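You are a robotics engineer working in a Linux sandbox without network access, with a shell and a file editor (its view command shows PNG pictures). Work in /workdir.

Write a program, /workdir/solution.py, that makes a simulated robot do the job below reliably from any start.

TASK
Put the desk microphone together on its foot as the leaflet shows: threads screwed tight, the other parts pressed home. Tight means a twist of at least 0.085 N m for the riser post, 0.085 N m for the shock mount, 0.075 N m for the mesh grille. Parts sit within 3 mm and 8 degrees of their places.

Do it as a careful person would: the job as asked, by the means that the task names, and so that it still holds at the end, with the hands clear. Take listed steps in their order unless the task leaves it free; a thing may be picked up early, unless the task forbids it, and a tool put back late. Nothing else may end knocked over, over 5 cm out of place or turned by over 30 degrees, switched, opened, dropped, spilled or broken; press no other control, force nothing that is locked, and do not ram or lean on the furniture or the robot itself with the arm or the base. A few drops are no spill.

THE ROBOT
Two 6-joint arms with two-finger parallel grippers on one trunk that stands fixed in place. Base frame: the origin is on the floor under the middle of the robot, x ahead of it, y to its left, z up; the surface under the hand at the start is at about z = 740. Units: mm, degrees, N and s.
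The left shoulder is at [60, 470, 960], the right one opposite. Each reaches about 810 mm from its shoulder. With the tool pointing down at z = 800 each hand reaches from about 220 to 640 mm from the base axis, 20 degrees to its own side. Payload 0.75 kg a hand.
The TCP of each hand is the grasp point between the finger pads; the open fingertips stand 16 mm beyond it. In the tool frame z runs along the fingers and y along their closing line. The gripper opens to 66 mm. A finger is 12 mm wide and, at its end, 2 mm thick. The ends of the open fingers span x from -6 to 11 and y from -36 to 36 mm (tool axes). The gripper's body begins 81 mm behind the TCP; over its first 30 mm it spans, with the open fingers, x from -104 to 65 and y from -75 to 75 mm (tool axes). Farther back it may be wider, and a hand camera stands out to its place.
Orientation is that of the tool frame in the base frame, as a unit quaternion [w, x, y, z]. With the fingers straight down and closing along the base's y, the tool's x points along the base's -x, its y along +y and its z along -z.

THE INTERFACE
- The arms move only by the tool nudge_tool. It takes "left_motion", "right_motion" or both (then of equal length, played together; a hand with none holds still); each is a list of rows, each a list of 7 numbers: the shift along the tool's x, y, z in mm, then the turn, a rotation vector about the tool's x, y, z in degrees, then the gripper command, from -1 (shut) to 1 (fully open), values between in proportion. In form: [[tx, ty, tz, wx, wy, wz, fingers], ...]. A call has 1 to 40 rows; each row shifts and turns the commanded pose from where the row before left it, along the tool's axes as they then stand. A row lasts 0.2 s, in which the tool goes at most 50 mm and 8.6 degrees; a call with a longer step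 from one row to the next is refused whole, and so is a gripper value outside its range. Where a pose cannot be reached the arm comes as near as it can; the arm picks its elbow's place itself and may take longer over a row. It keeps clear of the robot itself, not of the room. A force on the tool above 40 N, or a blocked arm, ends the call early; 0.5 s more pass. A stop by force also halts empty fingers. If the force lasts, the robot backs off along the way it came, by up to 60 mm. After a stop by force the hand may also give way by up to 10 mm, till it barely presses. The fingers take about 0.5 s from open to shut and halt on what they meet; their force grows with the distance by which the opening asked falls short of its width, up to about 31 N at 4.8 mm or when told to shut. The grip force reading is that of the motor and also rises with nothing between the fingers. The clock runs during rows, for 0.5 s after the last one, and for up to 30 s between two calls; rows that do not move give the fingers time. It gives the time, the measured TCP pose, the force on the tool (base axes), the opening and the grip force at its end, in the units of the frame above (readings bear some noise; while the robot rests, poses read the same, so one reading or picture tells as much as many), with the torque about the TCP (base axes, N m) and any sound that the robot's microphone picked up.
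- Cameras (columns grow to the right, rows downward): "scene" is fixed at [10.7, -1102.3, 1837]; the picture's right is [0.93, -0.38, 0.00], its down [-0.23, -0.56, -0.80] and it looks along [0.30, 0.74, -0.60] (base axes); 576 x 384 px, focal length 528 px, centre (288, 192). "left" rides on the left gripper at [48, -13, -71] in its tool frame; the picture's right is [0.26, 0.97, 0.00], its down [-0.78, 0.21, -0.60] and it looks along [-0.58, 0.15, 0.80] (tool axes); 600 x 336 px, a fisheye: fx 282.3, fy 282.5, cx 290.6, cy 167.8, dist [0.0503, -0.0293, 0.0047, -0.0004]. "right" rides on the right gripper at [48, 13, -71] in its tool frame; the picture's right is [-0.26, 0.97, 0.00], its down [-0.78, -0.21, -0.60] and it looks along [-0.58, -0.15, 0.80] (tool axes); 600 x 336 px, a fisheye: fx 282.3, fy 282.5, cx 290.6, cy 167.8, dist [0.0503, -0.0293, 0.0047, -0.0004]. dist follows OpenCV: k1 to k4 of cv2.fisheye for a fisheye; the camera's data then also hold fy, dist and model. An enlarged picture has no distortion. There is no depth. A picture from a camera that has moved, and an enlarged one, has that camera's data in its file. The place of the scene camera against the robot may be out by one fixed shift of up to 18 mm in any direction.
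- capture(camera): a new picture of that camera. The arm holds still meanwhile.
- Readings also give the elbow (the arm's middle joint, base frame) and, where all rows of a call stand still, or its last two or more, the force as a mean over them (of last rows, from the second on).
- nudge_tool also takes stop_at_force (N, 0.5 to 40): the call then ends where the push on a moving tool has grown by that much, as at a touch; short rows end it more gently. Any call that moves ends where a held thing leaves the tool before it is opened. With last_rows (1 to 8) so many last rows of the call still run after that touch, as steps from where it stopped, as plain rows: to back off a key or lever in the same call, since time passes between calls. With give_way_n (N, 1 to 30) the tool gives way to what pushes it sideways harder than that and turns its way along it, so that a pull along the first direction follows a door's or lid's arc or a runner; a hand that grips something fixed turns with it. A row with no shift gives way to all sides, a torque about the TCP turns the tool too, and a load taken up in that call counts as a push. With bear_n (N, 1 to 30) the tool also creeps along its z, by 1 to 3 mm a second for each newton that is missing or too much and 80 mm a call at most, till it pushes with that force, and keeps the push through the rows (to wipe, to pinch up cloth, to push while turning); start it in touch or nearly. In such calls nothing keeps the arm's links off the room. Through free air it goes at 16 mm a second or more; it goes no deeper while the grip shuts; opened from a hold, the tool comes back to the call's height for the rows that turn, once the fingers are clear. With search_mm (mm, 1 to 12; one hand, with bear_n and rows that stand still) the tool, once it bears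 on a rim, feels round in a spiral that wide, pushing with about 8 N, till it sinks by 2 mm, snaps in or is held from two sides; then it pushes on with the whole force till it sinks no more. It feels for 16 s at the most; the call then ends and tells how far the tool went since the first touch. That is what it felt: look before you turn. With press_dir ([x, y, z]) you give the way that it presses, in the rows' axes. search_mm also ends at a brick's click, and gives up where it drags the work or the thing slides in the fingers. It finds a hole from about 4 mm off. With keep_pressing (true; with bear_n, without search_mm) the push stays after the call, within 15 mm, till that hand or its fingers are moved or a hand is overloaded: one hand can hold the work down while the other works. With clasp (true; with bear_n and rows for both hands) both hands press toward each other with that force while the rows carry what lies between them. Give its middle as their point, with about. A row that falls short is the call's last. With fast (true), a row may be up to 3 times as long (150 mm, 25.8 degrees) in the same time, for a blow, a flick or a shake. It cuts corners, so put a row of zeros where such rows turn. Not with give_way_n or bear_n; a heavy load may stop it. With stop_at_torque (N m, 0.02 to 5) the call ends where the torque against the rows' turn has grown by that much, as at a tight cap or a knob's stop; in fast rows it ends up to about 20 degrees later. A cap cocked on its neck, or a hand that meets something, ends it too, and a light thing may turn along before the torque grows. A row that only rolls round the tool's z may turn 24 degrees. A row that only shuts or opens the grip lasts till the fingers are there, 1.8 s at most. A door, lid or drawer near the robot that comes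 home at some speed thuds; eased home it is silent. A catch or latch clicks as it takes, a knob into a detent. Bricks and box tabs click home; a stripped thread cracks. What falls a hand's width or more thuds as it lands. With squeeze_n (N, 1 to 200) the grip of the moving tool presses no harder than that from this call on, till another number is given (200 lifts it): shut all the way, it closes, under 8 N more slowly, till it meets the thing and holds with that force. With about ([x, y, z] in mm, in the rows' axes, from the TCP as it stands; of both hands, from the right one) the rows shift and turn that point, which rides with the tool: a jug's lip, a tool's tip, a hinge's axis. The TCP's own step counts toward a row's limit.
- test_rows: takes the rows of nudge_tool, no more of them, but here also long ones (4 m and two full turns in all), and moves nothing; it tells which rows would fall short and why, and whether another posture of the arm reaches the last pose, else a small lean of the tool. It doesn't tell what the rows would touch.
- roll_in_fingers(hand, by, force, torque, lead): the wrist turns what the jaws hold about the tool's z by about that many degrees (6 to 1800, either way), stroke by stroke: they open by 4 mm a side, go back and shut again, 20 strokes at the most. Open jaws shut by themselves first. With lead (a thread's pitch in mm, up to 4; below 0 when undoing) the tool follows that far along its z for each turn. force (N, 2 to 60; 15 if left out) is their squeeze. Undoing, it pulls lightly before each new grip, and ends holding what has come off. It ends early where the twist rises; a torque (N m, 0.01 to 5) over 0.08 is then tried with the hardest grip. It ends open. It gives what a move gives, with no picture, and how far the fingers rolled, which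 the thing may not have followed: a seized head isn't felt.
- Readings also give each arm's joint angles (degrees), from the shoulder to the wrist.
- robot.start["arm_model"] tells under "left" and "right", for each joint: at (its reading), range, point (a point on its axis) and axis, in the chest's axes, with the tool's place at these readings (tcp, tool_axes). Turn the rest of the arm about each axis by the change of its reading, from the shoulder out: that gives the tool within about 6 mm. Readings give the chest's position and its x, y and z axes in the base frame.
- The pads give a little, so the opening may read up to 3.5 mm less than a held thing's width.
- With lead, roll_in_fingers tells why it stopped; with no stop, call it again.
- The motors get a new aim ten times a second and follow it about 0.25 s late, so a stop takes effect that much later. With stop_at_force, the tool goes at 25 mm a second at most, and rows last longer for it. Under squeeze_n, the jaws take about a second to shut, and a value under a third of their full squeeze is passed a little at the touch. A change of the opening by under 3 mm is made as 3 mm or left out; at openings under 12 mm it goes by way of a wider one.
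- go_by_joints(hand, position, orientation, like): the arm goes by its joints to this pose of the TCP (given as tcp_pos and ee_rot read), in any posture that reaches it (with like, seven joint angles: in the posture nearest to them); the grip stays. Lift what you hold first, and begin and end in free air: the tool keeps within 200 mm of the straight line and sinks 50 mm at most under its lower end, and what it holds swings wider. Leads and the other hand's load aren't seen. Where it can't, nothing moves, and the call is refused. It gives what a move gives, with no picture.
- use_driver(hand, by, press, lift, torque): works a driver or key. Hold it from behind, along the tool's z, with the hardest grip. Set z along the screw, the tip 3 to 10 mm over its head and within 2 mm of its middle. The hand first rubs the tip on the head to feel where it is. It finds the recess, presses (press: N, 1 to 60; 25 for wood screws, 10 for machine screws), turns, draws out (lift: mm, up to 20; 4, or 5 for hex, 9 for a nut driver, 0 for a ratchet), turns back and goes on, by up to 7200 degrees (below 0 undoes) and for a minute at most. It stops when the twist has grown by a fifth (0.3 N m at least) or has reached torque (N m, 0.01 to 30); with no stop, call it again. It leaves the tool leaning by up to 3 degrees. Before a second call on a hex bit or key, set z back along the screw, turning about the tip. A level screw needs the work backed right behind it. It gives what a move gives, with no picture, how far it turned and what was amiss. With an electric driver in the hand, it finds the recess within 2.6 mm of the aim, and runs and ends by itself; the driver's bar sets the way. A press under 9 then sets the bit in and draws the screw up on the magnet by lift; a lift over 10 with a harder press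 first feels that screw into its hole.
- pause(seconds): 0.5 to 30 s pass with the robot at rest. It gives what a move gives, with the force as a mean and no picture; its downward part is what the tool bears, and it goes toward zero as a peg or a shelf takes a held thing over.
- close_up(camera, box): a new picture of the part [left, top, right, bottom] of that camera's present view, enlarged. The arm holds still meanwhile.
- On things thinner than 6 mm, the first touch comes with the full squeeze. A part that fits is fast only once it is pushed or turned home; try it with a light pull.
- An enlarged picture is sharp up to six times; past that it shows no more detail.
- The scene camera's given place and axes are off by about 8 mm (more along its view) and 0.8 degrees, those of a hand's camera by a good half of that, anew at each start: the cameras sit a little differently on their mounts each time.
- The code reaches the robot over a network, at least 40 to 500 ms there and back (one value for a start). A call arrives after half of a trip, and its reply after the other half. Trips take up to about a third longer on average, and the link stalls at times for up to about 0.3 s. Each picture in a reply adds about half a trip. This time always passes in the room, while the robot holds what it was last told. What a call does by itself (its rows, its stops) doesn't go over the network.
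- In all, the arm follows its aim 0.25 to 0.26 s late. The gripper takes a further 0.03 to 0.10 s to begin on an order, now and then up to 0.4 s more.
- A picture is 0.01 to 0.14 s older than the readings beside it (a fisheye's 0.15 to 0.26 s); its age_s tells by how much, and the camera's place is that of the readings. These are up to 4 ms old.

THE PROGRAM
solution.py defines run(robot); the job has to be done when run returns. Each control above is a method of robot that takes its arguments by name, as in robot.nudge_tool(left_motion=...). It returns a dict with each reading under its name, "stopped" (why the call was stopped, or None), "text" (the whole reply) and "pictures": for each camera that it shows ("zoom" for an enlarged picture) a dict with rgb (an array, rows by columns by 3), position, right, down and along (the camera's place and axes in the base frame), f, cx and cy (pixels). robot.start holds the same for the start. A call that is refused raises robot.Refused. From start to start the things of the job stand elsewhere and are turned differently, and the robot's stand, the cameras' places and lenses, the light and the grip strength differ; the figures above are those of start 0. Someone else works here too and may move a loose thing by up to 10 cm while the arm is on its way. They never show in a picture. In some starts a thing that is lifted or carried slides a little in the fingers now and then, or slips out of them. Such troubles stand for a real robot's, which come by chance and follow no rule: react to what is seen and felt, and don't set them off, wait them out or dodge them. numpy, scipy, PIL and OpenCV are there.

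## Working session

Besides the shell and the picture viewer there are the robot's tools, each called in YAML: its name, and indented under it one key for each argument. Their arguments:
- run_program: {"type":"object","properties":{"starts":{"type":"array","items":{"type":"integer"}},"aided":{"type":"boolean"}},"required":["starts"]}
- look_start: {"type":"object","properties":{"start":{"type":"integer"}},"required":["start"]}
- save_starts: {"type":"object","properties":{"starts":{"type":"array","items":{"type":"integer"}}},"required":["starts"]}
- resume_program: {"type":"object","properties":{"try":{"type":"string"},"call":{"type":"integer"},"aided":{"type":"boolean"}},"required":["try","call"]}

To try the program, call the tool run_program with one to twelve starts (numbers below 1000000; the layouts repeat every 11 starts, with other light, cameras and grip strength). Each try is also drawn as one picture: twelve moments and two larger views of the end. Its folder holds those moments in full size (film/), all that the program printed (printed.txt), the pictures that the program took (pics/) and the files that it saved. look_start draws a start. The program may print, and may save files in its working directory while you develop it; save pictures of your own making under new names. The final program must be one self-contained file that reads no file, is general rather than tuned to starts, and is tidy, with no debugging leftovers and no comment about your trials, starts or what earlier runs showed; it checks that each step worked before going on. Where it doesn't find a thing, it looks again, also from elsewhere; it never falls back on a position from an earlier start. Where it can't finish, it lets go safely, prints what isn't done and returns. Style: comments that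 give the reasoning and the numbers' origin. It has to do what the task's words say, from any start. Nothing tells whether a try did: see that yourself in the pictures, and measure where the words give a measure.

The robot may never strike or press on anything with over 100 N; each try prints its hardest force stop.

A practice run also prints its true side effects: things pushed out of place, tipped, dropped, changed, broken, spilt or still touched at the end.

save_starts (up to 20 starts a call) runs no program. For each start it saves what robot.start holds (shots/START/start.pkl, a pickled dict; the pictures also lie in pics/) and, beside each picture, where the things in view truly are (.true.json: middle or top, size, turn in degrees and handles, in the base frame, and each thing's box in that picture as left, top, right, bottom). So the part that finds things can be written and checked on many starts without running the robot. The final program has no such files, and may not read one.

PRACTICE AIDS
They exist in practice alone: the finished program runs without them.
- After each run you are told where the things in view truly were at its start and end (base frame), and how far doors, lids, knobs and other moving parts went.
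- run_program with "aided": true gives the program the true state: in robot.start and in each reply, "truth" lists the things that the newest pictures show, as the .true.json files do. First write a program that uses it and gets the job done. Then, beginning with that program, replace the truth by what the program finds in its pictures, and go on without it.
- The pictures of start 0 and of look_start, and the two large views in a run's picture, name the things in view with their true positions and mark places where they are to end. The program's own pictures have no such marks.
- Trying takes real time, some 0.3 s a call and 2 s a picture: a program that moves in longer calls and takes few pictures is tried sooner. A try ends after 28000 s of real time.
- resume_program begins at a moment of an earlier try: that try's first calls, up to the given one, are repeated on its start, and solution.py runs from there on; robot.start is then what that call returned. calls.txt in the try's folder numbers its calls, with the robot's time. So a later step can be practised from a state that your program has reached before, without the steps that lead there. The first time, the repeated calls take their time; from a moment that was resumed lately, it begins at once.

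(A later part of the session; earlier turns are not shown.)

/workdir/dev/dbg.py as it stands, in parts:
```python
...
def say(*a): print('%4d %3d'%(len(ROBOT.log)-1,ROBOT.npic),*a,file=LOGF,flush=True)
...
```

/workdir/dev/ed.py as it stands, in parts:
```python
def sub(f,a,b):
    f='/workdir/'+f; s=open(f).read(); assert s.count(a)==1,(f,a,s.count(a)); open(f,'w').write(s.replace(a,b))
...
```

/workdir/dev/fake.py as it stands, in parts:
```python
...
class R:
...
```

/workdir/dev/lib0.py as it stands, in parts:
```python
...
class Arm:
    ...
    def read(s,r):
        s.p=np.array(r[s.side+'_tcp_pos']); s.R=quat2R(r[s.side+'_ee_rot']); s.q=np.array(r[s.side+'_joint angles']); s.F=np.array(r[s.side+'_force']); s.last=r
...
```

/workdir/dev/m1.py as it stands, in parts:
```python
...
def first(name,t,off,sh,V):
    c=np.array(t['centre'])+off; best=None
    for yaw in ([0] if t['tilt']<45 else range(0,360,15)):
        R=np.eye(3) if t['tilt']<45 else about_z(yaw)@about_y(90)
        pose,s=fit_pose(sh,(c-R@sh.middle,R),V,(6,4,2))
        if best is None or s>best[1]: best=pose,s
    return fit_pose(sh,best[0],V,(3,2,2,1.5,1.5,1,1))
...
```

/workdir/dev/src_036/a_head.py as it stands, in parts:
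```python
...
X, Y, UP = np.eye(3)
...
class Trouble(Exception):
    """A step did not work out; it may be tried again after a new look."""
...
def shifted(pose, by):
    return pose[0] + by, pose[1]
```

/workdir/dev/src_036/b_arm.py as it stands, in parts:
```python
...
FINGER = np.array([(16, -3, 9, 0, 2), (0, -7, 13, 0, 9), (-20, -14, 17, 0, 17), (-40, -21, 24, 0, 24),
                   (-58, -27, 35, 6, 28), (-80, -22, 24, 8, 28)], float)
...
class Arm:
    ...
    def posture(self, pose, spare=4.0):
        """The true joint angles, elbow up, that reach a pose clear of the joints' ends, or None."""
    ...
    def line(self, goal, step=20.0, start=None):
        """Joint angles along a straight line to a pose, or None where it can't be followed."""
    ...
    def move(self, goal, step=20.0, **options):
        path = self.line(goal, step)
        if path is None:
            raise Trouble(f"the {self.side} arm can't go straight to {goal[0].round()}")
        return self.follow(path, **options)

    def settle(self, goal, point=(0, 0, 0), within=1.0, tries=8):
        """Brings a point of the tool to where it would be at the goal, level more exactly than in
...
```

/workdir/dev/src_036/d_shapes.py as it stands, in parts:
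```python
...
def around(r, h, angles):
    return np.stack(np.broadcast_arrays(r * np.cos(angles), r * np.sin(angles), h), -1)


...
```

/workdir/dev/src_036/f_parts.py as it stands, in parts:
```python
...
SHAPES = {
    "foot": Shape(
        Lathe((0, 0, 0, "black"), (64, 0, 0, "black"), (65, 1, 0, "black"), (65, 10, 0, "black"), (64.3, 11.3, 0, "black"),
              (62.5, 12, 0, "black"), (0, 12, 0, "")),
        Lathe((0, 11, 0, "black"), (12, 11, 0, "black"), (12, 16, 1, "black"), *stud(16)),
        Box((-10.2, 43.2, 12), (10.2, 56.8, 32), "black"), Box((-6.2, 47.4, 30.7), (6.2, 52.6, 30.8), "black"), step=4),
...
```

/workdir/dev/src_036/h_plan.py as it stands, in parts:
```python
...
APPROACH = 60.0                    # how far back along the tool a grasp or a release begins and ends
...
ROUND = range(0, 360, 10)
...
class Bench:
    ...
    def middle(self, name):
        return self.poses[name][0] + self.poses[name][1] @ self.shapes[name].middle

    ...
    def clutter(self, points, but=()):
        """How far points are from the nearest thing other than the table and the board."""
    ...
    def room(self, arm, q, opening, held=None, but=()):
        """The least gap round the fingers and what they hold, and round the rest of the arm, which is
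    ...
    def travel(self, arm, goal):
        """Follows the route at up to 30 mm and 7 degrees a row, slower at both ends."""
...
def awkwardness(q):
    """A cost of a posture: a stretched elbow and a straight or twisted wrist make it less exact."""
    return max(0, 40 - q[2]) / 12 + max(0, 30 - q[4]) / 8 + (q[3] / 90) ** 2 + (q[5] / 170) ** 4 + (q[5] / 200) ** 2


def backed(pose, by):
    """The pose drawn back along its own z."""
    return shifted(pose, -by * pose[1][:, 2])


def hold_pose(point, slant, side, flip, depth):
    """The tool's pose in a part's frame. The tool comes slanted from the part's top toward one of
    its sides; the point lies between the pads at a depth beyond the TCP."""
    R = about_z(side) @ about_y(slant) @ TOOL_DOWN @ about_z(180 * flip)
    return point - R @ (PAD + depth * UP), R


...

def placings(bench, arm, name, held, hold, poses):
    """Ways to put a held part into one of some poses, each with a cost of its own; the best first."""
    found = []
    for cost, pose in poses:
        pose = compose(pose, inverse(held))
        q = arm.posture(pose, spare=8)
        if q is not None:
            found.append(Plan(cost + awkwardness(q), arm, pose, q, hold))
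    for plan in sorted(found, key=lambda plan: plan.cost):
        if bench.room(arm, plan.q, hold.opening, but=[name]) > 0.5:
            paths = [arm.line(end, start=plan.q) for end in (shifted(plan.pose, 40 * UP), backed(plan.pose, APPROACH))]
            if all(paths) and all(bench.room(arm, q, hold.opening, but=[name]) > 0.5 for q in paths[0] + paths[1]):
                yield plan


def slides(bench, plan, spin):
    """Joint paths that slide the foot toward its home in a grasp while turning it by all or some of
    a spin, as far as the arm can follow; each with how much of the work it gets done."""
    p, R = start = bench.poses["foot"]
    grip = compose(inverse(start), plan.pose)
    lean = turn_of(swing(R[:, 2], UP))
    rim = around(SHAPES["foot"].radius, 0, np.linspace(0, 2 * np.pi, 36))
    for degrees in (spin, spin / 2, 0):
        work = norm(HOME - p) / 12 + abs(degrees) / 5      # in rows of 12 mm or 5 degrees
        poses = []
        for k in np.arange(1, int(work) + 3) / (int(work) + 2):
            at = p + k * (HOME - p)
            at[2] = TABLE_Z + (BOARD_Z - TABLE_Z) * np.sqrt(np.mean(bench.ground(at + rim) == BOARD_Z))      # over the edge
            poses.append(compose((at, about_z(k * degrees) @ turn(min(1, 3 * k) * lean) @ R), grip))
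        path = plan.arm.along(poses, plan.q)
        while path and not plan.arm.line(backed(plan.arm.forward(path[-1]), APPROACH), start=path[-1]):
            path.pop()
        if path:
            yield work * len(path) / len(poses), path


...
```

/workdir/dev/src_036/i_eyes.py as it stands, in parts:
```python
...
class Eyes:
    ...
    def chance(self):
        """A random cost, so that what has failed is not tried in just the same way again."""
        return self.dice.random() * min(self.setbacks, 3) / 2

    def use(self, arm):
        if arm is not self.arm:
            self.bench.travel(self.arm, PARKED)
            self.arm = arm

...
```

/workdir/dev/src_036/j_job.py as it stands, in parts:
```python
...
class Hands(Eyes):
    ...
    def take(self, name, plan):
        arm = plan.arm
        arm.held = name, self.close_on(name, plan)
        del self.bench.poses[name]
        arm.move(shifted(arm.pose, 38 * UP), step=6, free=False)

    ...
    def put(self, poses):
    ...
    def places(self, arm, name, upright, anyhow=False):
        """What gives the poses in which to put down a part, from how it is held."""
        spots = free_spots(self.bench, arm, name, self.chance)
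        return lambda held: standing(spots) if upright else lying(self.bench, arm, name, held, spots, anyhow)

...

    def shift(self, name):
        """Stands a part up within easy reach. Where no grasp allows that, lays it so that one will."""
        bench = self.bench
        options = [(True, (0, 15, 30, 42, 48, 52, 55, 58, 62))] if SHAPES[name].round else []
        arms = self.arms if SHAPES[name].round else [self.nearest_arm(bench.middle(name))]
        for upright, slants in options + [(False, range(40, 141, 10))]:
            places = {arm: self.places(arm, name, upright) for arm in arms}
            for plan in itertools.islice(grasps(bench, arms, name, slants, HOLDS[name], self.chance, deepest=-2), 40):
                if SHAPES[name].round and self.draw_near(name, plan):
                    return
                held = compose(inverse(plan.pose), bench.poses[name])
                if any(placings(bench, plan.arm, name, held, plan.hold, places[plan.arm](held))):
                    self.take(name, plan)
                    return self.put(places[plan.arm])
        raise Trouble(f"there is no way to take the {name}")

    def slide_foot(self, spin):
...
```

```bash
cd /workdir; cat src/d_shapes.py src/g_search.py; cat dev/fake.py
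```

```text
# ---------------------------------------------------------------------------------------------
# Shapes. Each tells how far points are from it, its surface, and its lines as an eye sees them.
# ---------------------------------------------------------------------------------------------

def spaced(a, b, step):
    """Points spread evenly between a and b, off the ends."""
    n = max(1, int(round(norm(np.subtract(b, a)) / step)))
    return a + np.subtract(b, a) * (np.arange(n)[:, None] + 0.5) / n


def around(r, h, angles):
    return np.stack(np.broadcast_arrays(r * np.cos(angles), r * np.sin(angles), h), -1)


def whole_turn(r, step):
    return np.linspace(0, 2 * np.pi, max(6, int(2 * np.pi * r / step)), endpoint=False)


class Lathe:
    """A turned shape. Its profile runs from the bottom out and up to the top; a corner is
    (radius, height, whether it shows as a line, the material from there to the next)."""
    FINE, RIM = 0.25, 12.0           # mm: cell size and margin of the table of distances

    def __init__(self, *profile, place=(np.zeros(3), np.eye(3))):
        self.place = place
        self.corners = np.array([corner[:2] for corner in profile], float)
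        self.sharp = [corner[2] for corner in profile]
        self.materials = [corner[3] for corner in profile]
        self.low = np.array([-self.corners[:, 0].max(), self.corners[:, 1].min()]) - self.RIM
        self.high = self.corners.max(0) + self.RIM
        solid = np.zeros(((self.high - self.low) / self.FINE + 1).astype(int)[::-1], np.uint8)
        section = np.vstack([self.corners, self.corners[::-1] * [-1, 1]])
        cv2.fillPoly(solid, [np.round((section - self.low) / self.FINE).astype(np.int32)], 1)
        self.table = self.FINE * (ndimage.distance_transform_edt(1 - solid) - ndimage.distance_transform_edt(solid))

    def moved(self, by):
        other = copy.copy(self)
        other.place = shifted(self.place, by)
        return other

    def sides(self):
        for a, b, material in zip(self.corners, self.corners[1:], self.materials):
            yield a, b, unit([b[1] - a[1], a[0] - b[0]]), material

    def distance(self, points):
        x, y, h = np.moveaxis((points - self.place[0]) @ self.place[1], -1, 0)
        r = np.hypot(x, y)
        near_r, near_h = np.minimum(r, self.high[0]), np.clip(h, self.low[1], self.high[1])
        return (self.table[((near_h - self.low[1]) / self.FINE).astype(int), ((near_r - self.low[0]) / self.FINE).astype(int)]
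                + np.hypot(r - near_r, h - near_h))

    def surface(self, step):
        for a, b, normal, material in self.sides():
            for r, h in spaced(a, b, step):
                angles = whole_turn(r, step)
                yield (around(r, h, angles) @ self.place[1].T + self.place[0],
                       around(*normal, angles) @ self.place[1].T, material)

    def outline(self, eye, step):
        eye = (eye - self.place[0]) @ self.place[1]
        found = []
        sides = list(self.sides())
        for before, after, sharp in zip(sides, sides[1:], self.sharp[1:]):
            # A blunt corner shows only where one of its sides faces the eye and the other does not.
            r, h = after[0]
            angles = whole_turn(r, min(step, r / 2))
            points = around(r, h, angles)
            faces = [(around(*side[2], angles) * (eye - points)).sum(-1) > 0 for side in (before, after)]
            shows = (faces[0] | faces[1]) if sharp else (faces[0] != faces[1]) & (before[2] @ (after[1] - after[0]) < 0)
            found.append((points[shows], around(1, 0, angles[shows] + np.pi / 2)))
        for a, b, (outward, upward), _ in sides:
            # A side's limbs lie where the line of sight grazes it.
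            cosine = (a[0] * outward + upward * (a[1] - eye[2])) / (outward * norm(eye[:2]) + 1e-9)
            if outward > 0.2 and abs(cosine) < 1:
                for angle in np.arctan2(eye[1], eye[0]) + np.arccos(cosine) * np.array([-1, 1]):
                    points = around(*spaced(a, b, step).T, angle)
                    found.append((points, np.tile(around(*unit(b - a), angle), (len(points), 1))))
        points, along = (np.vstack(column) @ self.place[1].T for column in zip(*found))
        return points + self.place[0], along


class Box:
    """A box between two corners. Blunt edges show only in its outline."""

    def __init__(self, low, high, material, sharp=True):
        self.middle, self.half = np.add(low, high) / 2, np.subtract(high, low) / 2
        self.material, self.sharp = material, sharp

    def moved(self, by):
        return Box(self.middle + by - self.half, self.middle + by + self.half, self.material, self.sharp)

    def distance(self, points):
        beyond = np.abs(points - self.middle) - self.half
        return norm(np.maximum(beyond, 0)) + np.minimum(beyond.max(-1), 0)

    def surface(self, step):
        for axis, side in itertools.product(range(3), (-1, 1)):
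            spans = [[side * half] if k == axis else spaced([-half], [half], step)[:, 0] for k, half in enumerate(self.half)]
            points = self.middle + np.array(list(itertools.product(*spans)))
            yield points, np.tile(side * np.eye(3)[axis], (len(points), 1)), self.material

    def outline(self, eye, step):
        found = [(np.zeros((0, 3)),) * 2]
        for axis, i, j in itertools.product(range(3), (-1, 1), (-1, 1)):
            faces = (np.roll([0, i, j], axis) * (eye - self.middle) > self.half).sum()
            if faces == 1 or faces == 2 and self.sharp:
                points = spaced(*(self.middle + self.half * np.roll([end, i, j], axis) for end in (-1, 1)), step / 2)
                found.append((points, np.tile(np.eye(3)[axis], (len(points), 1))))
        return tuple(np.vstack(column) for column in zip(*found))


class Shape:
    """Pieces joined into one rigid thing. Its frame lies in the middle of its lower end, z up."""

    def __init__(self, *pieces, step=3.0):
        self.pieces, self.step = pieces, step
        patches = [patch for piece in pieces for patch in piece.surface(step)]
        self.points, self.normals = (np.vstack([patch[k] for patch in patches]) for k in (0, 1))
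        self.materials = np.concatenate([[list(TONES).index(patch[2])] * len(patch[0]) for patch in patches])
        self.lumps = [np.vstack([patch[0] for patch in piece.surface(step)]) for piece in pieces]      # nearly convex
        self.hull = self.points[::len(self.points) // 200]      # enough points to tell what it touches
        self.middle = self.points.mean(0) * UP
        self.radius = norm(self.points - self.middle).max()
        self.height = self.points[:, 2].max()
        self.round = all(isinstance(piece, Lathe) for piece in pieces)
        self.known_aspects = {}

    def distance(self, points):
        return np.min([piece.distance(points) for piece in self.pieces], 0)

    def seen(self, points, eye):
        """Which points the shape itself does not hide."""
        march = np.geomspace(1.2, 2 * self.radius, 36)[:, None, None]
        return self.distance(points + march * unit(eye - points)).min(0) > -0.5

    def outline(self, eye):
        points, along = (np.vstack(column) for column in zip(*(piece.outline(eye, self.step) for piece in self.pieces)))
        seen = self.seen(points, eye)
        return points[seen], along[seen]

    def aspect(self, down, side, count=36):
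        """A few of the lines and faces that show from afar in a direction, about the shape's middle:
        points on the lines, points a bit farther along them, points on the faces, their materials."""
        if (down, side) not in self.known_aspects:
            eye = self.middle + about_z(side) @ about_y(down) @ (280 * UP)
            lines, along = self.outline(eye)
            facing = (unit(eye - self.points) * self.normals).sum(1)
            facing = np.where(facing > 0.3, facing * self.seen(self.points, eye), 0).cumsum()
            faces = np.searchsorted(facing, spaced([0], facing[-1:], facing[-1] / count)[:, 0])
            few = np.linspace(0, len(lines) - 1, count).astype(int)
            points = np.vstack([lines[few], lines[few] + along[few], self.points[faces]]) - self.middle
            self.known_aspects[down, side] = points, self.materials[faces]
        return self.known_aspects[down, side]

    def aspects(self, axes, sights):
        """The aspects of many poses at once, in steps of 10 degrees. A round shape is first turned to face the eye."""
        x, y, z = np.einsum("nij,ni->jn", axes, sights)
        down, side = np.arccos(np.clip(z, -1, 1)), np.arctan2(y, x)
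        if self.round:
            axes, side = axes @ Rotation.from_rotvec(side[:, None] * UP).as_matrix(), 0 * side
        cells, which = np.unique(np.degrees(down) // 10 * 12 + np.round(np.degrees(side) / 30) % 12, return_inverse=True)
        points, materials = zip(*(self.aspect(cell // 12 * 10 + 5, cell % 12 * 30) for cell in cells))
        return axes, np.array(points)[which], np.array(materials)[which]
# ---------------------------------------------------------------------------------------------
# Searching pictures for a part whose place is unknown, or known only roughly
# ---------------------------------------------------------------------------------------------

FARTHEST = BOARD_HALF[0] + 10      # behind the board stands the leaflet, whose drawings mimic the parts
SPREADS = (3.0, 1.3)               # mm by which edges are smeared for the rough and the fine search


def board_tone(views, board):
    grid = board[0] + np.array([[x, y, 0] for x in range(-120, 121, 8) for y in range(-240, 241, 8)]) @ board[1].T
    pixels = [(view, view.project(grid)) for view in views]
    return np.median(np.vstack([view.sample(view.log, at[view.free(at)]) for view, at in pixels]), 0) @ TO_TONES


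class Clues:
    """A view at half its size, as how much each pixel looks like each material and like an edge."""

    def __init__(self, view):
        self.view = view
        tones = view.log @ TO_TONES - view.arm.tone.astype(np.float32)
        self.tones = cv2.pyrDown(tones)
        odds = lambda mean, spread: np.exp(-0.5 * (((self.tones - np.float32(mean)) / np.float32(spread)) ** 2).sum(-1)) / np.prod(spread)
        other = 3 + 2 * sum(odds(*tone) for tone in BACKDROP)      # 3: the odds of any odd colour
        self.colour = np.stack([1 - other / (other + odds(*tone)) for tone in TONES.values()], -1).astype(np.float16)

        def slope(blur):
            """The gradient with its angle doubled, so that both signs of an edge are the same."""
            smooth = cv2.GaussianBlur(tones * np.float32([1, 1.2, 1.4]), (0, 0), blur)
            squared = ((cv2.Sobel(smooth, -1, 1, 0) + 1j * cv2.Sobel(smooth, -1, 0, 1)) ** 2).sum(-1) / 64
            return squared, np.sqrt(np.abs(squared))

        squared, fine = slope(1.2)
        sharp = np.maximum(fine - 1.2 * slope(3.5)[1], 0) ** 2      # a shadow's rim is as steep at both blurs
        edge = squared / (fine ** 2 + 1e-9) * sharp / (sharp + 0.012 ** 2)
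        edge = cv2.pyrDown(np.dstack([edge.real, edge.imag]))
        scale = view.f / 2 / max(view.distance, 120)
        self.edges = [np.clip(cv2.GaussianBlur(edge, (0, 0), s * scale) * np.hypot(1, 1.4 * s * scale), -1, 1).astype(np.float16)
                      for s in SPREADS]
        self.usable = view.hidden[::2, ::2] == 0
        self.usable[[0, -1]] = self.usable[:, [0, -1]] = False

    def telling(self, name):
        """How much each pixel has one of a part's telling colours."""
        return self.colour[..., [material in TELLING[name] for material in TONES]].max(-1).astype(np.float32)

    def free_of(self, bench, name, near, within):
        """The pixels that tell of a part: what other parts cover, or hide, speaks neither for it nor against it.
        The foot's disc shines like steel, so it is free only for a part sought right there, and its own tone is struck out."""
        by_foot = (near is not None and "black" not in TELLING[name]
                   and norm((near - bench.poses["foot"][0])[:2]) + within < DISC[0] + 35)
        if by_foot:
            disc = self.view.cover(bench.shapes["foot"].lumps[:1], bench.poses["foot"])[::2, ::2] * self.usable
            if disc.any():
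                alike = norm((self.tones - np.median(self.tones[disc > 0], 0)) / [0.3, 0.1, 0.05]) < 1
                self.colour[alike & (cv2.dilate(disc, np.ones((9, 9))) > 0)] = 0
        return self.usable & ~bench.covered(self.view, but=name, disc=not by_foot)[::2, ::2]

    def index(self, pixels):
        u, v = np.moveaxis(np.clip(pixels / 2 + 0.5, 0, np.array(self.usable.shape[::-1]) - 1).astype(np.int32), -1, 0)
        return v, u


def likeness(shape, middles, axes, clues, usable, level):
    """How well many poses of a shape, given by its middle and axes, explain the views: the share
    of its lines that lie on edges plus the share of its surface that has its colour."""
    sums, weights = np.zeros((2, len(middles))), np.full((2, len(middles)), 0.3)      # little seen, little believed
    for clue, free in zip(clues, usable):
        view = clue.view
        sight = view.pose[0] - middles
        near = np.flatnonzero(view.shows(view.project(middles), -20) & (norm(sight) < 480))
        if not len(near):
            continue
        R, points, materials = shape.aspects(axes[near], unit(sight[near]))
        pixels = view.project(points @ R.transpose(0, 2, 1) + middles[near, None])
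        lines, ends, faces = np.split(pixels, 3, 1)
        along = (ends - lines) @ [1, 1j]
        along = along ** 2 / (np.abs(along) ** 2 + 1e-9)
        lines, faces = clue.index(lines), clue.index(faces)
        edge = clue.edges[level][lines]
        found = -edge[..., 0] * along.real - edge[..., 1] * along.imag, clue.colour[(*faces, materials)]
        closeness = np.minimum(1, 250 / norm(sight[near])) ** 2
        for k, seen in enumerate((free[lines], free[faces])):
            sums[k, near] += closeness * (found[k] * seen).mean(1)
            weights[k, near] += closeness * seen.mean(1)
    return (sums / weights).T @ [1, 0.6]


def likeness_at(shape, pose, clues, usable):
    return likeness(shape, (pose[0] + pose[1] @ shape.middle)[None], pose[1][None], clues, usable, 1)[0]


def resting_axes(name):
    """The ways a part may come to rest on a flat top."""
    tilts = {"foot": (0,), "filter": (90,), "mount": (0, 57, 180)}.get(name, (0, 90, 180))
    return np.array([about_z(yaw) @ turn([tilt, 0, 0]) for tilt in tilts
                     for yaw in (range(0, 360, 15) if tilt % 180 or name == "foot" else [0])])


def search(bench, name, views, near=None, within=0.0):
    """The likeliest poses of a part, anywhere or within some distance of a point, each with its score; the best first."""
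    shape = bench.shapes[name]
    clues = [view.clues for view in views]
    usable = [clue.free_of(bench, name, near, within) for clue in clues]
    pitch = 4 if 0 < within < 30 else 6
    spots = np.array([[x, y, 0.0] for x in range(200, 760, pitch) for y in range(-460, 461, pitch)])
    spots = spots[(bench.on_board(spots)[:, 0] < FARTHEST) & (True if near is None else norm((spots - near)[:, :2]) < within)]
    spots[:, 2] = bench.bed(spots, name)
    # Only places that show one of the part's telling colours are worth trying.
    votes, counts = np.zeros(len(spots)), np.full(len(spots), 0.5)
    for clue, free in zip(clues, usable):
        at = clue.index(clue.view.project(spots + 15 * UP))
        seen = free[at] & (norm(spots - clue.view.pose[0]) < 480)
        votes += seen * cv2.blur(clue.telling(name), (7, 7))[at]
        counts += seen
    promise = votes / counts
    spots = spots[np.argsort(-promise)[:700 if name in ("foot", "filter") else 350]]
    axes = resting_axes(name)
    hull = shape.hull - shape.middle
    middles = (spots[:, None] - (axes[:, 2] @ hull.T).min(1)[:, None] * UP).reshape(-1, 3)
    axes = np.tile(axes, (len(spots), 1, 1))
    scores = np.concatenate([likeness(shape, middles[i:i + 2000], axes[i:i + 2000], clues, usable, 0)
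                             for i in range(0, len(axes), 2000)] or [[]])
    chance = np.random.default_rng(0)

    def shaken(middle, R):
        """Shakes a pose into place, which also finds a part that leans on an edge."""
        for size in np.geomspace(4, 0.6, 9):
            steps = chance.normal(size=(2, 90, 3)) * size * (np.arange(90) > 0)[:, None]
            tried = middle + steps[0], Rotation.from_rotvec(1.4 * steps[1] / shape.radius).as_matrix() @ R
            points = tried[0][:, None] + hull @ tried[1].transpose(0, 2, 1)
            gap = (points[..., 2] - bench.bed(points, name)).min(1)
            afloat = np.maximum(0, gap - (12 if name == "filter" else 2))      # the filter has its rests
            astray = afloat + np.maximum(0, -2 - gap) + np.maximum(0, bench.on_board(tried[0])[:, 0] - FARTHEST)
            score = likeness(shape, *tried, clues, usable, int(size < 1.8)) - 0.02 * astray
            middle, R = (each[score.argmax()] for each in tried)
        return score.max(), middle, R

    found = []
    for _ in range(min(8, len(scores))):
        best = scores.argmax()
        found.append(shaken(middles[best], axes[best]))
        scores[(norm(middles - middles[best]) < 12) & (norm(axes - axes[best]).max(1) < 0.7)] = -1
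    return [((middle - R @ shape.middle, R), score) for score, middle, R in sorted(found, key=lambda item: -item[0])]


def measure(bench, name, views):
    """The exact pose of a part in close views of where it should be, its score, and its edges' support."""
    shape = bench.shapes[name]
    found = search(bench, name, views, bench.middle(name), 20)
    if not found:
        return None, 0.0, 0.0
    best, score = found[0]
    if name == "foot":
        pose, _ = fit_pose(shape, best, views, (5, 5, 3, 5, 5, 1))
        pose, support = fit_pose(shape, find_socket(shape, pose, views), views, (2, 2, 2, 2, 2, 2))
        return pose, score, support
    # A part looks much the same end for end, or slid along itself, so it is also tried so.
    guesses, lines = [], []
    for (p, R), other in found:
        if other > score - 0.15 and all(abs(R[:, 2] @ line) < 0.94 for line in lines):
            lines.append(R[:, 2])
            for flip, slid in itertools.product((0, 180), (0, -6, 6, -12, 12)):
                axes = R @ about_y(flip)
                guesses.append((p + R @ (shape.middle + slid * UP) - axes @ shape.middle, axes))
    clues = [view.clues for view in views]
    usable = [clue.free_of(bench, name, bench.middle(name), 20) for clue in clues]
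    # What shows the part's colour close round it should lie within its outline.
    coloured = []
    for clue, free in zip(clues, usable):
        near = np.zeros(free.shape, np.uint8)
        centre = clue.view.project(best[0] + best[1] @ shape.middle) / 2
        cv2.circle(near, centre.astype(int), int((shape.radius + 12) * clue.view.f / 2 / clue.view.distance), 1, -1)
        coloured.append(clue.telling(name) * free * near)

    def merit(fit):
        pose, support = fit
        within = sum((colour * clue.view.cover(shape.lumps, pose)[::2, ::2]).sum() for clue, colour in zip(clues, coloured))
        return support + 0.8 * likeness_at(shape, pose, clues, usable) + within / (sum(colour.sum() for colour in coloured) + 1)

    pose, support = max((fit_pose(shape, guess, views, (5, 5, 3, 5, 5, 8)) for guess in guesses), key=merit)
    return pose, score, support


def find_socket(shape, pose, views):
    """Turns the foot's pose about its axis till two marks match: the socket's dark slot, and the
    maker's name in white across from it. The socket itself is black on black, and hardly shows."""
    row = lambda half, ys, z: np.array([[x, y, z] for y in ys for x in np.linspace(-half, half, 9)])
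    name, slot = row(13, (-45, -43, -41), 12), row(4.5, (49, 50, 51), 31)
    marks = [(1, name, row(13, (-52, -53, -54), 12), row(13, (-32, -33, -34), 12)),
             (-1, slot, row(8, (44, 44.5, 45), 32), row(8, (55, 55.5, 56), 32))]
    turns = np.array([about_z(yaw) for yaw in range(0, 360, 2)])
    stem = Shape(*(piece for piece in shape.pieces if isinstance(piece, Lathe)))
    scores = np.zeros(len(turns))
    for view, (sign, *patches) in itertools.product(views, marks):
        points = np.einsum("tij,pnj->ptni", turns, np.array(patches))
        pixels = view.project(points @ pose[1].T + pose[0])
        shows = view.free(pixels) & stem.seen(points.reshape(-1, 3), (view.pose[0] - pose[0]) @ pose[1]).reshape(pixels.shape[:-1])
        tones = sign * view.sample(view.blurred(2).mean(-1), pixels)
        contrast = ((tones[0] - tones[1:].max(0)) * shows.all(0)).mean(-1)
        scores += np.clip(contrast, -0.1, 0.6)
    return pose[0], pose[1] @ turns[scores.argmax()]
# kinematic dry run of the planning with true poses
import sys,time,traceback; sys.path.insert(0,'/workdir/dev')
from gt import *
G=src(); globals().update({k:v for k,v in G.items() if not k.startswith('__')}); GT=pickle.load(open('dev/gt.pkl','rb'))
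G['say']=lambda *a:print('   ',*a) if VERB and not str(a[0]).startswith('  ') else None; G['truth']=lambda *a:''; G['status']=lambda *a:None; G['save_state']=lambda *a,**k:None; G['MAX_SETBACKS']=2
VERB='-v' in sys.argv
class R:
    class Refused(Exception): pass
def follow(s,path,**k):
    s.reading=path[-1]-s.offset; s.rows=getattr(s,'rows',0)+len(path)
    if s.opening>0: s.width=s.opening
def grip(s,o,**k): s.opening=o; s.width=o if o else JOB.hold.width; return s.width
Arm.follow=follow; Arm.grip=grip; Arm.relax=lambda s:None; Arm.wait=lambda s,r=0:None
Arm.settle=lambda s,g,*a,**k:np.zeros(3)
Job.look=lambda s,*a:1
def study(s,n):
    b=s.bench; s.use(s.nearest_arm(b.middle(n))); sh=b.shapes[n]; V=s.views(n,b.middle(n),135+min(110,sh.radius),0)
    if len(V)<2: print('      only',len(V),'views',n)
Job.study=study; Job.confirm=lambda s,*a,**k:None; Job.look_in_hand=lambda s,p:True
def fasten(s,n):
    s.arm.move(shifted(s.arm.pose,-s.off_seat(n)[2]*UP)); s.let_go(); s.bench.poses[n]=s.bench.seat(n)
    if n in THREADS or n=='filter' and '-r' not in sys.argv: s.felt.add(n)
Job.screw=Job.press=fasten; Job.push=lambda s,n,*a:s.felt.add(n)
def sits(s,n):
    V=s.views(n,s.bench.seat(n)[0]+20*UP,190,65,slope=58)
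    if len(V)<2: print('      only',len(V),'views check',n)
    return True
Job.sits=sits
_co=Job.close_on
def co(s,n,p): TAKES.append('%s%s%.0f'%(n[:4],p.arm.side[0].upper(),p.cost)); return _co(s,n,p)
Job.close_on=co
for s in [int(a) for a in sys.argv[1:] if a[0]!='-']:
    r=R(); r.start=pickle.load(open(f'shots/{s%11}/start.pkl','rb')); JOB=j=Job(r); TAKES=[]
    board,cal=pickle.load(open(f'runs/013_start{s}/cal.pkl','rb'))
    for a,c in zip(j.arms,cal): a.offset,a.shift,a.mount=c; a.reading=PARKED-a.offset
    j.bench=Bench(board); j.bench.poses={n:v[0] for n,v in GT[s].items()}; t0=time.time()
    try: j.assemble()
    except Exception: print(" | ".join(l.split(" in ")[-1] for l in traceback.format_exc().split("\n") if "File" in l or "Error" in l))
    print(s,'%.0fs'%(time.time()-t0),sum(getattr(a,'rows',0) for a in j.arms),*TAKES,flush=True)
```

```bash
cd /workdir; grep -c "no way to take" runs/0[23]*/dbg.txt | grep -v ":0"; cat dev/lab.py | head -40; cat dev/slips.py | head -30
```

```text
runs/023_start14/dbg.txt:1
runs/024_start14/dbg.txt:7
runs/024_start20/dbg.txt:1
runs/026_start34/dbg.txt:1
runs/027_start48/dbg.txt:4
runs/027_start50/dbg.txt:3
# study views of run logs with truth
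import sys,re; sys.path.insert(0,'/workdir/dev')
from gt import *
G=src(); globals().update({k:v for k,v in G.items() if not k.startswith('__')})
np.set_printoptions(suppress=True, linewidth=200, precision=2)
_c={}
def V(d):
    if d not in _c: _c.clear(); _c[d]=views(G,d)
    return _c[d]
def events(d,pat):
    for l in open(d+'/dbg.txt'):
        m=re.match(r'\s*(\d+)\s+(\d+)\s+(.*)',l)
        if m and re.match(pat,m[3]): yield int(m[1]),int(m[2]),m[3]
def nums(t): return [float(x) for x in re.findall(r'-?\d+\.?\d*(?:e-?\d+)?',t)]
def vec(t): return [np.array(nums(x)) for x in re.findall(r'\[([^\]]*)\]',t)]
def tru(t): return [np.array(nums(x)) for x in re.findall(r'<([^>]*)>',t)]
def case(o):
    W=V(o['d'])[o['n']-o['k']:o['n']]; b=Bench(o['board']); b.shapes['foot']=stack_of([n for n in o['fitted'] if SHAPES[n].round])
    c=o['T'][:3]+o['off']
    for v in W: v.arm.tone=o['tones'][v.arm.side]; v.distance=norm(c-v.pose[0])
    if o['name']=='grille':
        for v in W: v.merge_holes()
    return b,W,c
def cases(*names): return [o for o in pickle.load(open('/workdir/dev/set.pkl','rb')) if o['name'] in names]
exec(open('/workdir/dev/lab.py').read())
for d in sorted(sum((glob.glob(f'runs/{r}_*') for r in sys.argv[1:]),[])):
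    E=list(events(d,'take|TROUBLE.*left the tool')); L=None; k=0
    for j,(c,n,t) in enumerate(E):
        if t.startswith('take'): k+=t.split()[1]!='foot'; continue
        tk=[e for e in E[:j] if e[2].startswith('take')][-1]; name,side=tk[2].split()[1:3]
        if name=='foam' and '025' in d: continue
        L=L or pickle.load(open(d+'/log.pkl','rb'))
        g=max(i for i in range(tk[0],c+1) if L[i][1].get('squeeze_n') and L[i][1][side+'_motion'][0][6]==-1) if any(L[i][1].get('squeeze_n') for i in range(tk[0],c+1)) else tk[0]
        r=L[c][2]; w,x,y,z=r[side+'_ee_rot']; R=Rotation.from_quat([x,y,z,w]).as_matrix()
        T=lambda i0,i1:[np.array(t['centre']) for e in L[i0:i1] for t in e[2].get('truth') or [] if t['name']==TN[name]]
        a=T(0,g+1)[-1]; b=(T(c+1,c+60) or [a*np.nan])[-1 if 0 else 0]
        bs=T(c+1,c+14)
        print(d[-11:],'take#%d'%k,name,'dt %.1f'%(r['time_s']-L[g][2]['time_s']),'calls',c-g,'moved',np.subtract(r[side+'_tcp_pos'],L[g][2][side+'_tcp_pos']).round(),'toolz',R[:,2].round(1),'w',r[side+'_gripper_width'],'from',a,'by',(bs[-1]-a) if bs else None,r.get('heard'))
```

```bash
cd /workdir; for d in 023_start14 024_start14 024_start20 026_start34 027_start48 027_start50; do echo == $d; grep -B2 "no way to take" runs/$d/dbg.txt | cut -c1-170 | head -8; done; ls runs/027_start50/*.pkl runs/027_start48/*.pkl
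```

```text
== 023_start14
 172  50 put riser [49.85 53.17 76.24 -8.   99.96 -8.  ] [-0.26 -0.52 -0.42] [-6.4  6.8  6.5]
 178  52 study riser 2 0.86 0.59 [305.63 224.13 791.53] [-0.  0. -1.] -88 <312 225 766 y75 t180>
 178  52 TROUBLE there is no way to take the riser
== 024_start14
 119  37 STATE begin_filter 119
 124  39 study filter 1.14 0.49 [588.54 107.62 764.29] [-0.01 -1.    0.01] 63 <591 6 765 y-1 t90>
 124  39 TROUBLE there is no way to take the filter
--
 130  41 STATE begin_filter 130
 135  43 study filter 1.11 0.47 [588.6  107.14 764.26] [-0.01 -1.    0.  ] 14 <591 6 765 y-1 t90>
 135  43 TROUBLE there is no way to take the filter
--
== 024_start20
 149  45 put filter [ 32.56  27.13 117.48  -0.08  35.   -26.59] [0.08 0.93 1.84] [1.4 0.5 3.5]
 155  47 study filter 1.03 0.56 [ 313.88 -366.12  743.76] [ 0.5   0.86 -0.01] 129 <369 -282 746 y150 t91>
 155  47 TROUBLE there is no way to take the filter
== 026_start34
 530 122   searched capsule 160 0.31 [ 359.73 -155.4   755.06] <426 197 753 y9 t91>
 535 124 study capsule 0.84 0.5 [ 382.29 -165.87  729.79] [-0.44 -0.03  0.9 ] 137 <426 197 753 y9 t91>
 535 124 TROUBLE there is no way to take the capsule
== 027_start48
 363  88   searched body 160 0.67 [704.52 115.21 760.08] <713 114 759 y12 t90>
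 367  90 study body 0.7 0.7 [697.89 150.45 759.55] [ 0.23 -0.97 -0.01] -1 <713 114 759 y12 t90>
 367  90 TROUBLE there is no way to take the body
--
 372  92 STATE begin_body 372
 376  94 study body 0.76 0.69 [698.79 150.08 758.82] [ 0.23 -0.97 -0.01] -164 <713 114 759 y12 t90>
 376  94 TROUBLE there is no way to take the body
--
== 027_start50
 245  81 STATE begin_riser 245
 247  82 study riser 0.68 0.49 [711.42  22.64 762.86] [-0.64  0.49  0.59] -118 <325 -23 763 y108 t90>
 247  82 TROUBLE there is no way to take the riser
--
 252  84 STATE begin_riser 252
 256  86 study riser 0.66 0.29 [722.92  12.8  751.33] [-0.42  0.05  0.91] -93 <325 -23 763 y108 t90>
 256  86 TROUBLE there is no way to take the riser
--
runs/027_start48/log.pkl
runs/027_start48/state_115_begin_riser.pkl
runs/027_start48/state_173_hover_riser.pkl
runs/027_start48/state_239_begin_mount.pkl
runs/027_start48/state_264_hover_mount.pkl
runs/027_start48/state_334_begin_body.pkl
runs/027_start48/state_353_begin_body.pkl
runs/027_start48/state_372_begin_body.pkl
runs/027_start48/state_407_begin_body.pkl
runs/027_start48/state_416_begin_body.pkl
runs/027_start48/state_435_begin_body.pkl
runs/027_start48/state_95_begin_riser.pkl
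runs/027_start48/views.pkl
runs/027_start50/log.pkl
runs/027_start50/state_150_hover_riser.pkl
runs/027_start50/state_165_begin_riser.pkl
runs/027_start50/state_245_begin_riser.pkl
runs/027_start50/state_252_begin_riser.pkl
runs/027_start50/state_261_begin_riser.pkl
runs/027_start50/state_95_begin_riser.pkl
runs/027_start50/views.pkl
```

```bash
cd /workdir; python3 - <<'E'
exec(open('/workdir/dev/ed.py').read())
sub('src/h_plan.py','''def placings(bench, arm, name, held, hold, poses):
    """Ways to put a held part into one of some poses, each with a cost of its own; the best first."""
''','''def placings(bench, arm, name, held, hold, poses, least=0.5):
    """Ways to put a held part into one of some poses, each with a cost of its own; the best first."""
''')
sub('src/h_plan.py','''        if bench.room(arm, plan.q, hold.opening, but=[name]) > 0.5:
''','''        if bench.room(arm, plan.q, hold.opening, but=[name]) > least:
''')
sub('src/h_plan.py','''def slides(bench, plan, spin):''','''def nudges(bench, arms, name, opening, chance):
    """Ways to push a part into the open with the fingertips, the best first: the arm, and the tool's
    poses before and after. The tips come down 10 mm behind the part, and move it by 40."""
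    (p, R), middle = bench.poses[name], bench.middle(name)
    points = SHAPES[name].hull @ R.T + p
    upper = points[points[:, 2] > middle[2]]      # the rest touches what it lies on
    found = []
    for way in around(1, 0, np.radians(range(0, 360, 20))):
        now, *then = (bench.clutter(upper + far * way, but=[name]).min() for far in (0, 10, 25, 40))
        if min(then) > min(now, 2) - 1:
            end = middle + 40 * way
            cost = abs(end[0] - 420) / 60 - min(bench.clutter(end[None] + 15 * UP, but=[name])[0], 40) / 8
            behind = (middle + way * (((points - middle) @ way).min() - 10)) * [1, 1, 0]
            for arm, height, slant, side, flip in itertools.product(arms, (6, 16), (0, 20, 40, 55), ROUND[::3], (0, 1)):
                pose = hold_pose(behind + (points[:, 2].min() + height) * UP, slant, side, flip, FINGER[0, 0])
                q = arm.posture(pose, spare=8)
                if q is not None:
                    found.append((cost + awkwardness(q) + height / 10 + chance(), arm, q, pose, shifted(pose, 50 * way)))
    for _, arm, q, start, end in sorted(found, key=lambda way: way[0]):
        if bench.room(arm, q, opening) > 2:
            down, along = (arm.line(goal, step=10, start=q) for goal in (backed(start, APPROACH), end))
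            up = along and arm.line(backed(end, APPROACH), step=10, start=along[-1])
            if (down and up and all(bench.room(arm, other, opening) > 2 for other in down)
                    and all(bench.room(arm, other, opening, but=[name]) > 2 for other in along + up)):
                yield arm, start, end


def slides(bench, plan, spin):''')
sub('src/j_job.py','''    def shift(self, name):
        """Stands a part up within easy reach. Where no grasp allows that, lays it so that one will."""
''','''    def nudge(self, name):
        """Pushes a part out of a corner in which the fingers can't get round it."""
        bench, opening = self.bench, 6
        arm, start, end = next(nudges(bench, self.arms, name, opening, self.chance), (None,) * 3)
        if arm is None:
            raise Trouble(f"there is no way to take the {name}")
        say("nudge", name, arm.side, start[0], end[0] - start[0], start[1][:, 2])  #D
        self.use(arm)
        self.hold, arm.opening = None, opening
        bench.travel(arm, arm.posture(backed(start, APPROACH)))
        arm.move(backed(start, 25), step=10)
        arm.settle(backed(start, 25), within=1.2)
        arm.move(start, step=5, free=False)
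        arm.move(end, step=3, free=False)
        bench.poses[name] = shifted(bench.poses[name], 0.8 * (end[0] - start[0]))
        arm.move(backed(end, APPROACH), step=8)

    def shift(self, name):
        """Stands a part up within easy reach. Where no grasp allows that, lays it so that one will."""
''')
sub('src/j_job.py','''                if any(placings(bench, plan.arm, name, held, plan.hold, places[plan.arm](held))):
                    self.take(name, plan)
                    return self.put(places[plan.arm])
        raise Trouble(f"there is no way to take the {name}")
''','''                # It never lies in the fingers quite as planned, so the plan needs some room to spare.
                if any(placings(bench, plan.arm, name, held, plan.hold, places[plan.arm](held), least=3)):
                    self.take(name, plan)
                    return self.put(places[plan.arm])
        self.nudge(name)
''')
E
cat dev/gt.py | head -30; (python3 dev/fake.py 11 12 13 14 15 16 > /tmp/f1.txt 2>&1 & python3 dev/fake.py 17 18 19 20 21 > /tmp/f2.txt 2>&1; wait); cat /tmp/f1.txt /tmp/f2.txt
sed -i 's/, least=3)/, least=0.5)/' src/j_job.py;  (python3 dev/fake.py 11 12 13 14 15 16 > /tmp/f1.txt 2>&1 & python3 dev/fake.py 17 18 19 20 21 > /tmp/f2.txt 2>&1; wait); cat /tmp/f1.txt /tmp/f2.txt; sed -i 's/(held), least=0.5)/(held), least=3)/' src/j_job.py; grep -n "least=" src/*
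```

```text
import sys; sys.path.insert(0,'/workdir/dev')
from util import *
np.set_printoptions(suppress=True,precision=2,linewidth=200)
def src(): 
    g=load_src(*[f[len('/workdir/'):] for f in sorted(glob.glob('/workdir/src/*.py'))]); g['say']=lambda *a:None; return g
TN={'foot':'stand foot','riser':'riser post','mount':'shock mount','body':'microphone body','capsule':'microphone capsule','grille':'mesh grille','foam':'foam windscreen','filter':'pop filter'}
def truths(d):
    L=pickle.load(open(d+'/log.pkl','rb')); T={}
    for n,kw,r in L:
        for t in r.get('truth') or []: T.setdefault(t['name'],[]).append(t)
    return T
if __name__=='__main__':
    G=src(); globals().update({k:v for k,v in G.items() if not k.startswith('__')}); out={}
    for s in range(11,22):
        d=f'runs/013_start{s}'; V=views(G,d); T=truths(d); board=pickle.load(open(d+'/cal.pkl','rb'))[0]
        off=np.r_[board[0][:2]-T['beige project board'][0]['centre'][:2],0]; out[s]={}; line=''
        for n in TN:
            a,t=T[TN[n]][0],T[TN[n]][-1]; moved=norm(np.subtract(a['centre'],t['centre']))>5; sh=SHAPES[n]; c=np.array(a['centre'])+off
            W=sorted([v for v in V if v.free(v.project(c)) and (c-v.pose[0])@v.pose[1][:,2]>50],key=lambda v:norm(v.pose[0]-c))[:5]
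            t=a
            if n=='foot': Rs=[about_z(t['yaw']+180)]
            elif n=='filter': Rs=[about_z(t['yaw'])@turn([90,0,0])]
            elif t['tilt']<20: Rs=[np.eye(3)]
            else: Rs=[about_z(t['yaw']+k)@turn([t['tilt'],0,0]) for k in (0,90,180,270)]
            P,sup=max((fit_pose(sh,(c-R@sh.middle,R),W) for R in Rs),key=lambda r:r[1])
            out[s][n]=P,sup,moved; line+=f" {n}:{sup:.2f}{'M' if moved else ''}({norm(P[0]+P[1]@sh.middle-c):.0f},{len(W)})"
        print(s,line,flush=True)
    pickle.dump(out,open('/workdir/dev/gt.pkl','wb'))
11 25s 2126 footL1 riseR3 riseR0 mounL3 bodyL2 bodyL1 bodyL0 capsL0 grilL4 grilL2 grilL0 foamR0 filtR7 filtR0
12 29s 2234 grilR0 footL1 riseL3 riseL2 riseL0 mounL0 bodyL1 bodyL0 capsR3 capsR2 capsR0 grilR0 foamR0 filtR7 filtR1
13 20s 2317 riseR3 footL0 riseR2 riseR0 mounL0 bodyL7 bodyL3 bodyL1 bodyL0 capsL1 capsL0 grilR4 grilR0 foamR0 filtR7 filtR1
14 16s 2223 grilR1 footL1 riseL3 riseL2 riseL0 mounL0 bodyL3 bodyL2 bodyL0 capsL0 grilR0 foamR0 foamR0 filtR6 filtR1
15 11s 2079 footR1 riseL3 riseL0 mounL0 bodyL3 bodyL1 bodyL0 capsL2 capsL0 grilR0 grilR0 foamR0 filtR4 filtR1
16 14s 2054 footL1 riseL6 riseL0 mounL0 bodyL3 bodyL1 bodyL0 capsL0 grilR2 grilR1 grilR0 foamR0 filtR6 filtR0
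17 12s 1830 footL1 riseR4 riseR0 mounL0 bodyL4 bodyL0 capsR0 grilR0 grilR0 foamR0 filtR4 filtR0
18 14s 2079 footL0 riseL4 riseL0 mounL0 bodyL2 bodyL1 bodyL0 capsL0 grilR1 grilR0 foamR0 foamR0 filtR7 filtR0
19 25s 2069 capsL3 footL0 riseL2 riseL0 mounL0 bodyL2 bodyL1 bodyL0 capsL2 capsL0 grilR0 grilR0 foamR0 filtR7 filtR0
20 12s 2001 riseR3 footR1 riseR0 mounL0 bodyL1 bodyL0 capsL0 grilR2 grilR0 foamR0 filtR4 filtR1
21 14s 2095 footR0 riseL2 riseL0 mounL0 bodyL2 bodyL1 bodyL0 capsR2 capsR0 grilR1 grilR0 foamR0 filtR5 filtR0
11 22s 2124 footL1 riseR2 riseR0 mounL3 bodyL0 bodyL1 bodyL0 capsL0 grilL4 grilL2 grilL0 foamR0 filtR7 filtR0
12 13s 2125 grilR0 footL1 riseL3 riseL2 riseL0 mounL0 bodyL1 bodyL0 capsR0 capsR0 grilR0 foamR0 filtR7 filtR1
13 16s 2316 riseR2 footL0 riseR2 riseR0 mounL0 bodyL7 bodyL3 bodyL1 bodyL0 capsL1 capsL0 grilR4 grilR0 foamR0 filtR7 filtR1
14 15s 2185 grilR1 footL1 riseL2 riseL2 riseL0 mounL0 bodyL1 bodyL1 bodyL0 capsL0 grilR0 foamR0 foamR0 filtR6 filtR0
15 12s 2073 footR1 riseL3 riseL0 mounL0 bodyL2 bodyL1 bodyL0 capsL2 capsL0 grilR0 grilR0 foamR0 filtR4 filtR1
16 14s 2042 footL1 riseL5 riseL0 mounL0 bodyL1 bodyL1 bodyL0 capsL0 grilR0 grilR0 grilR0 foamR0 filtR6 filtR0
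17 10s 1832 footL1 riseR4 riseR0 mounL0 bodyL4 bodyL0 capsR0 grilR0 grilR0 foamR0 filtR4 filtR0
18 13s 2079 footL0 riseL4 riseL0 mounL0 bodyL2 bodyL1 bodyL0 capsL0 grilR1 grilR0 foamR0 foamR0 filtR7 filtR0
19 11s 1890 capsL0 footL0 riseL2 riseL0 mounL0 bodyL0 bodyL1 bodyL0 capsL0 grilR0 grilR0 foamR0 filtR6 filtR0
20 12s 2008 riseR3 footR1 riseR0 mounL0 bodyL1 bodyL0 capsL0 grilR2 grilR0 foamR0 filtR4 filtR1
21 13s 2090 footR0 riseL2 riseL0 mounL0 bodyL0 bodyL1 bodyL0 capsR2 capsR0 grilR1 grilR0 foamR0 filtR4 filtR0
src/h_plan.py:230:def placings(bench, arm, name, held, hold, poses, least=0.5):
src/j_job.py:152:                if any(placings(bench, plan.arm, name, held, plan.hold, places[plan.arm](held), least=3)):
```

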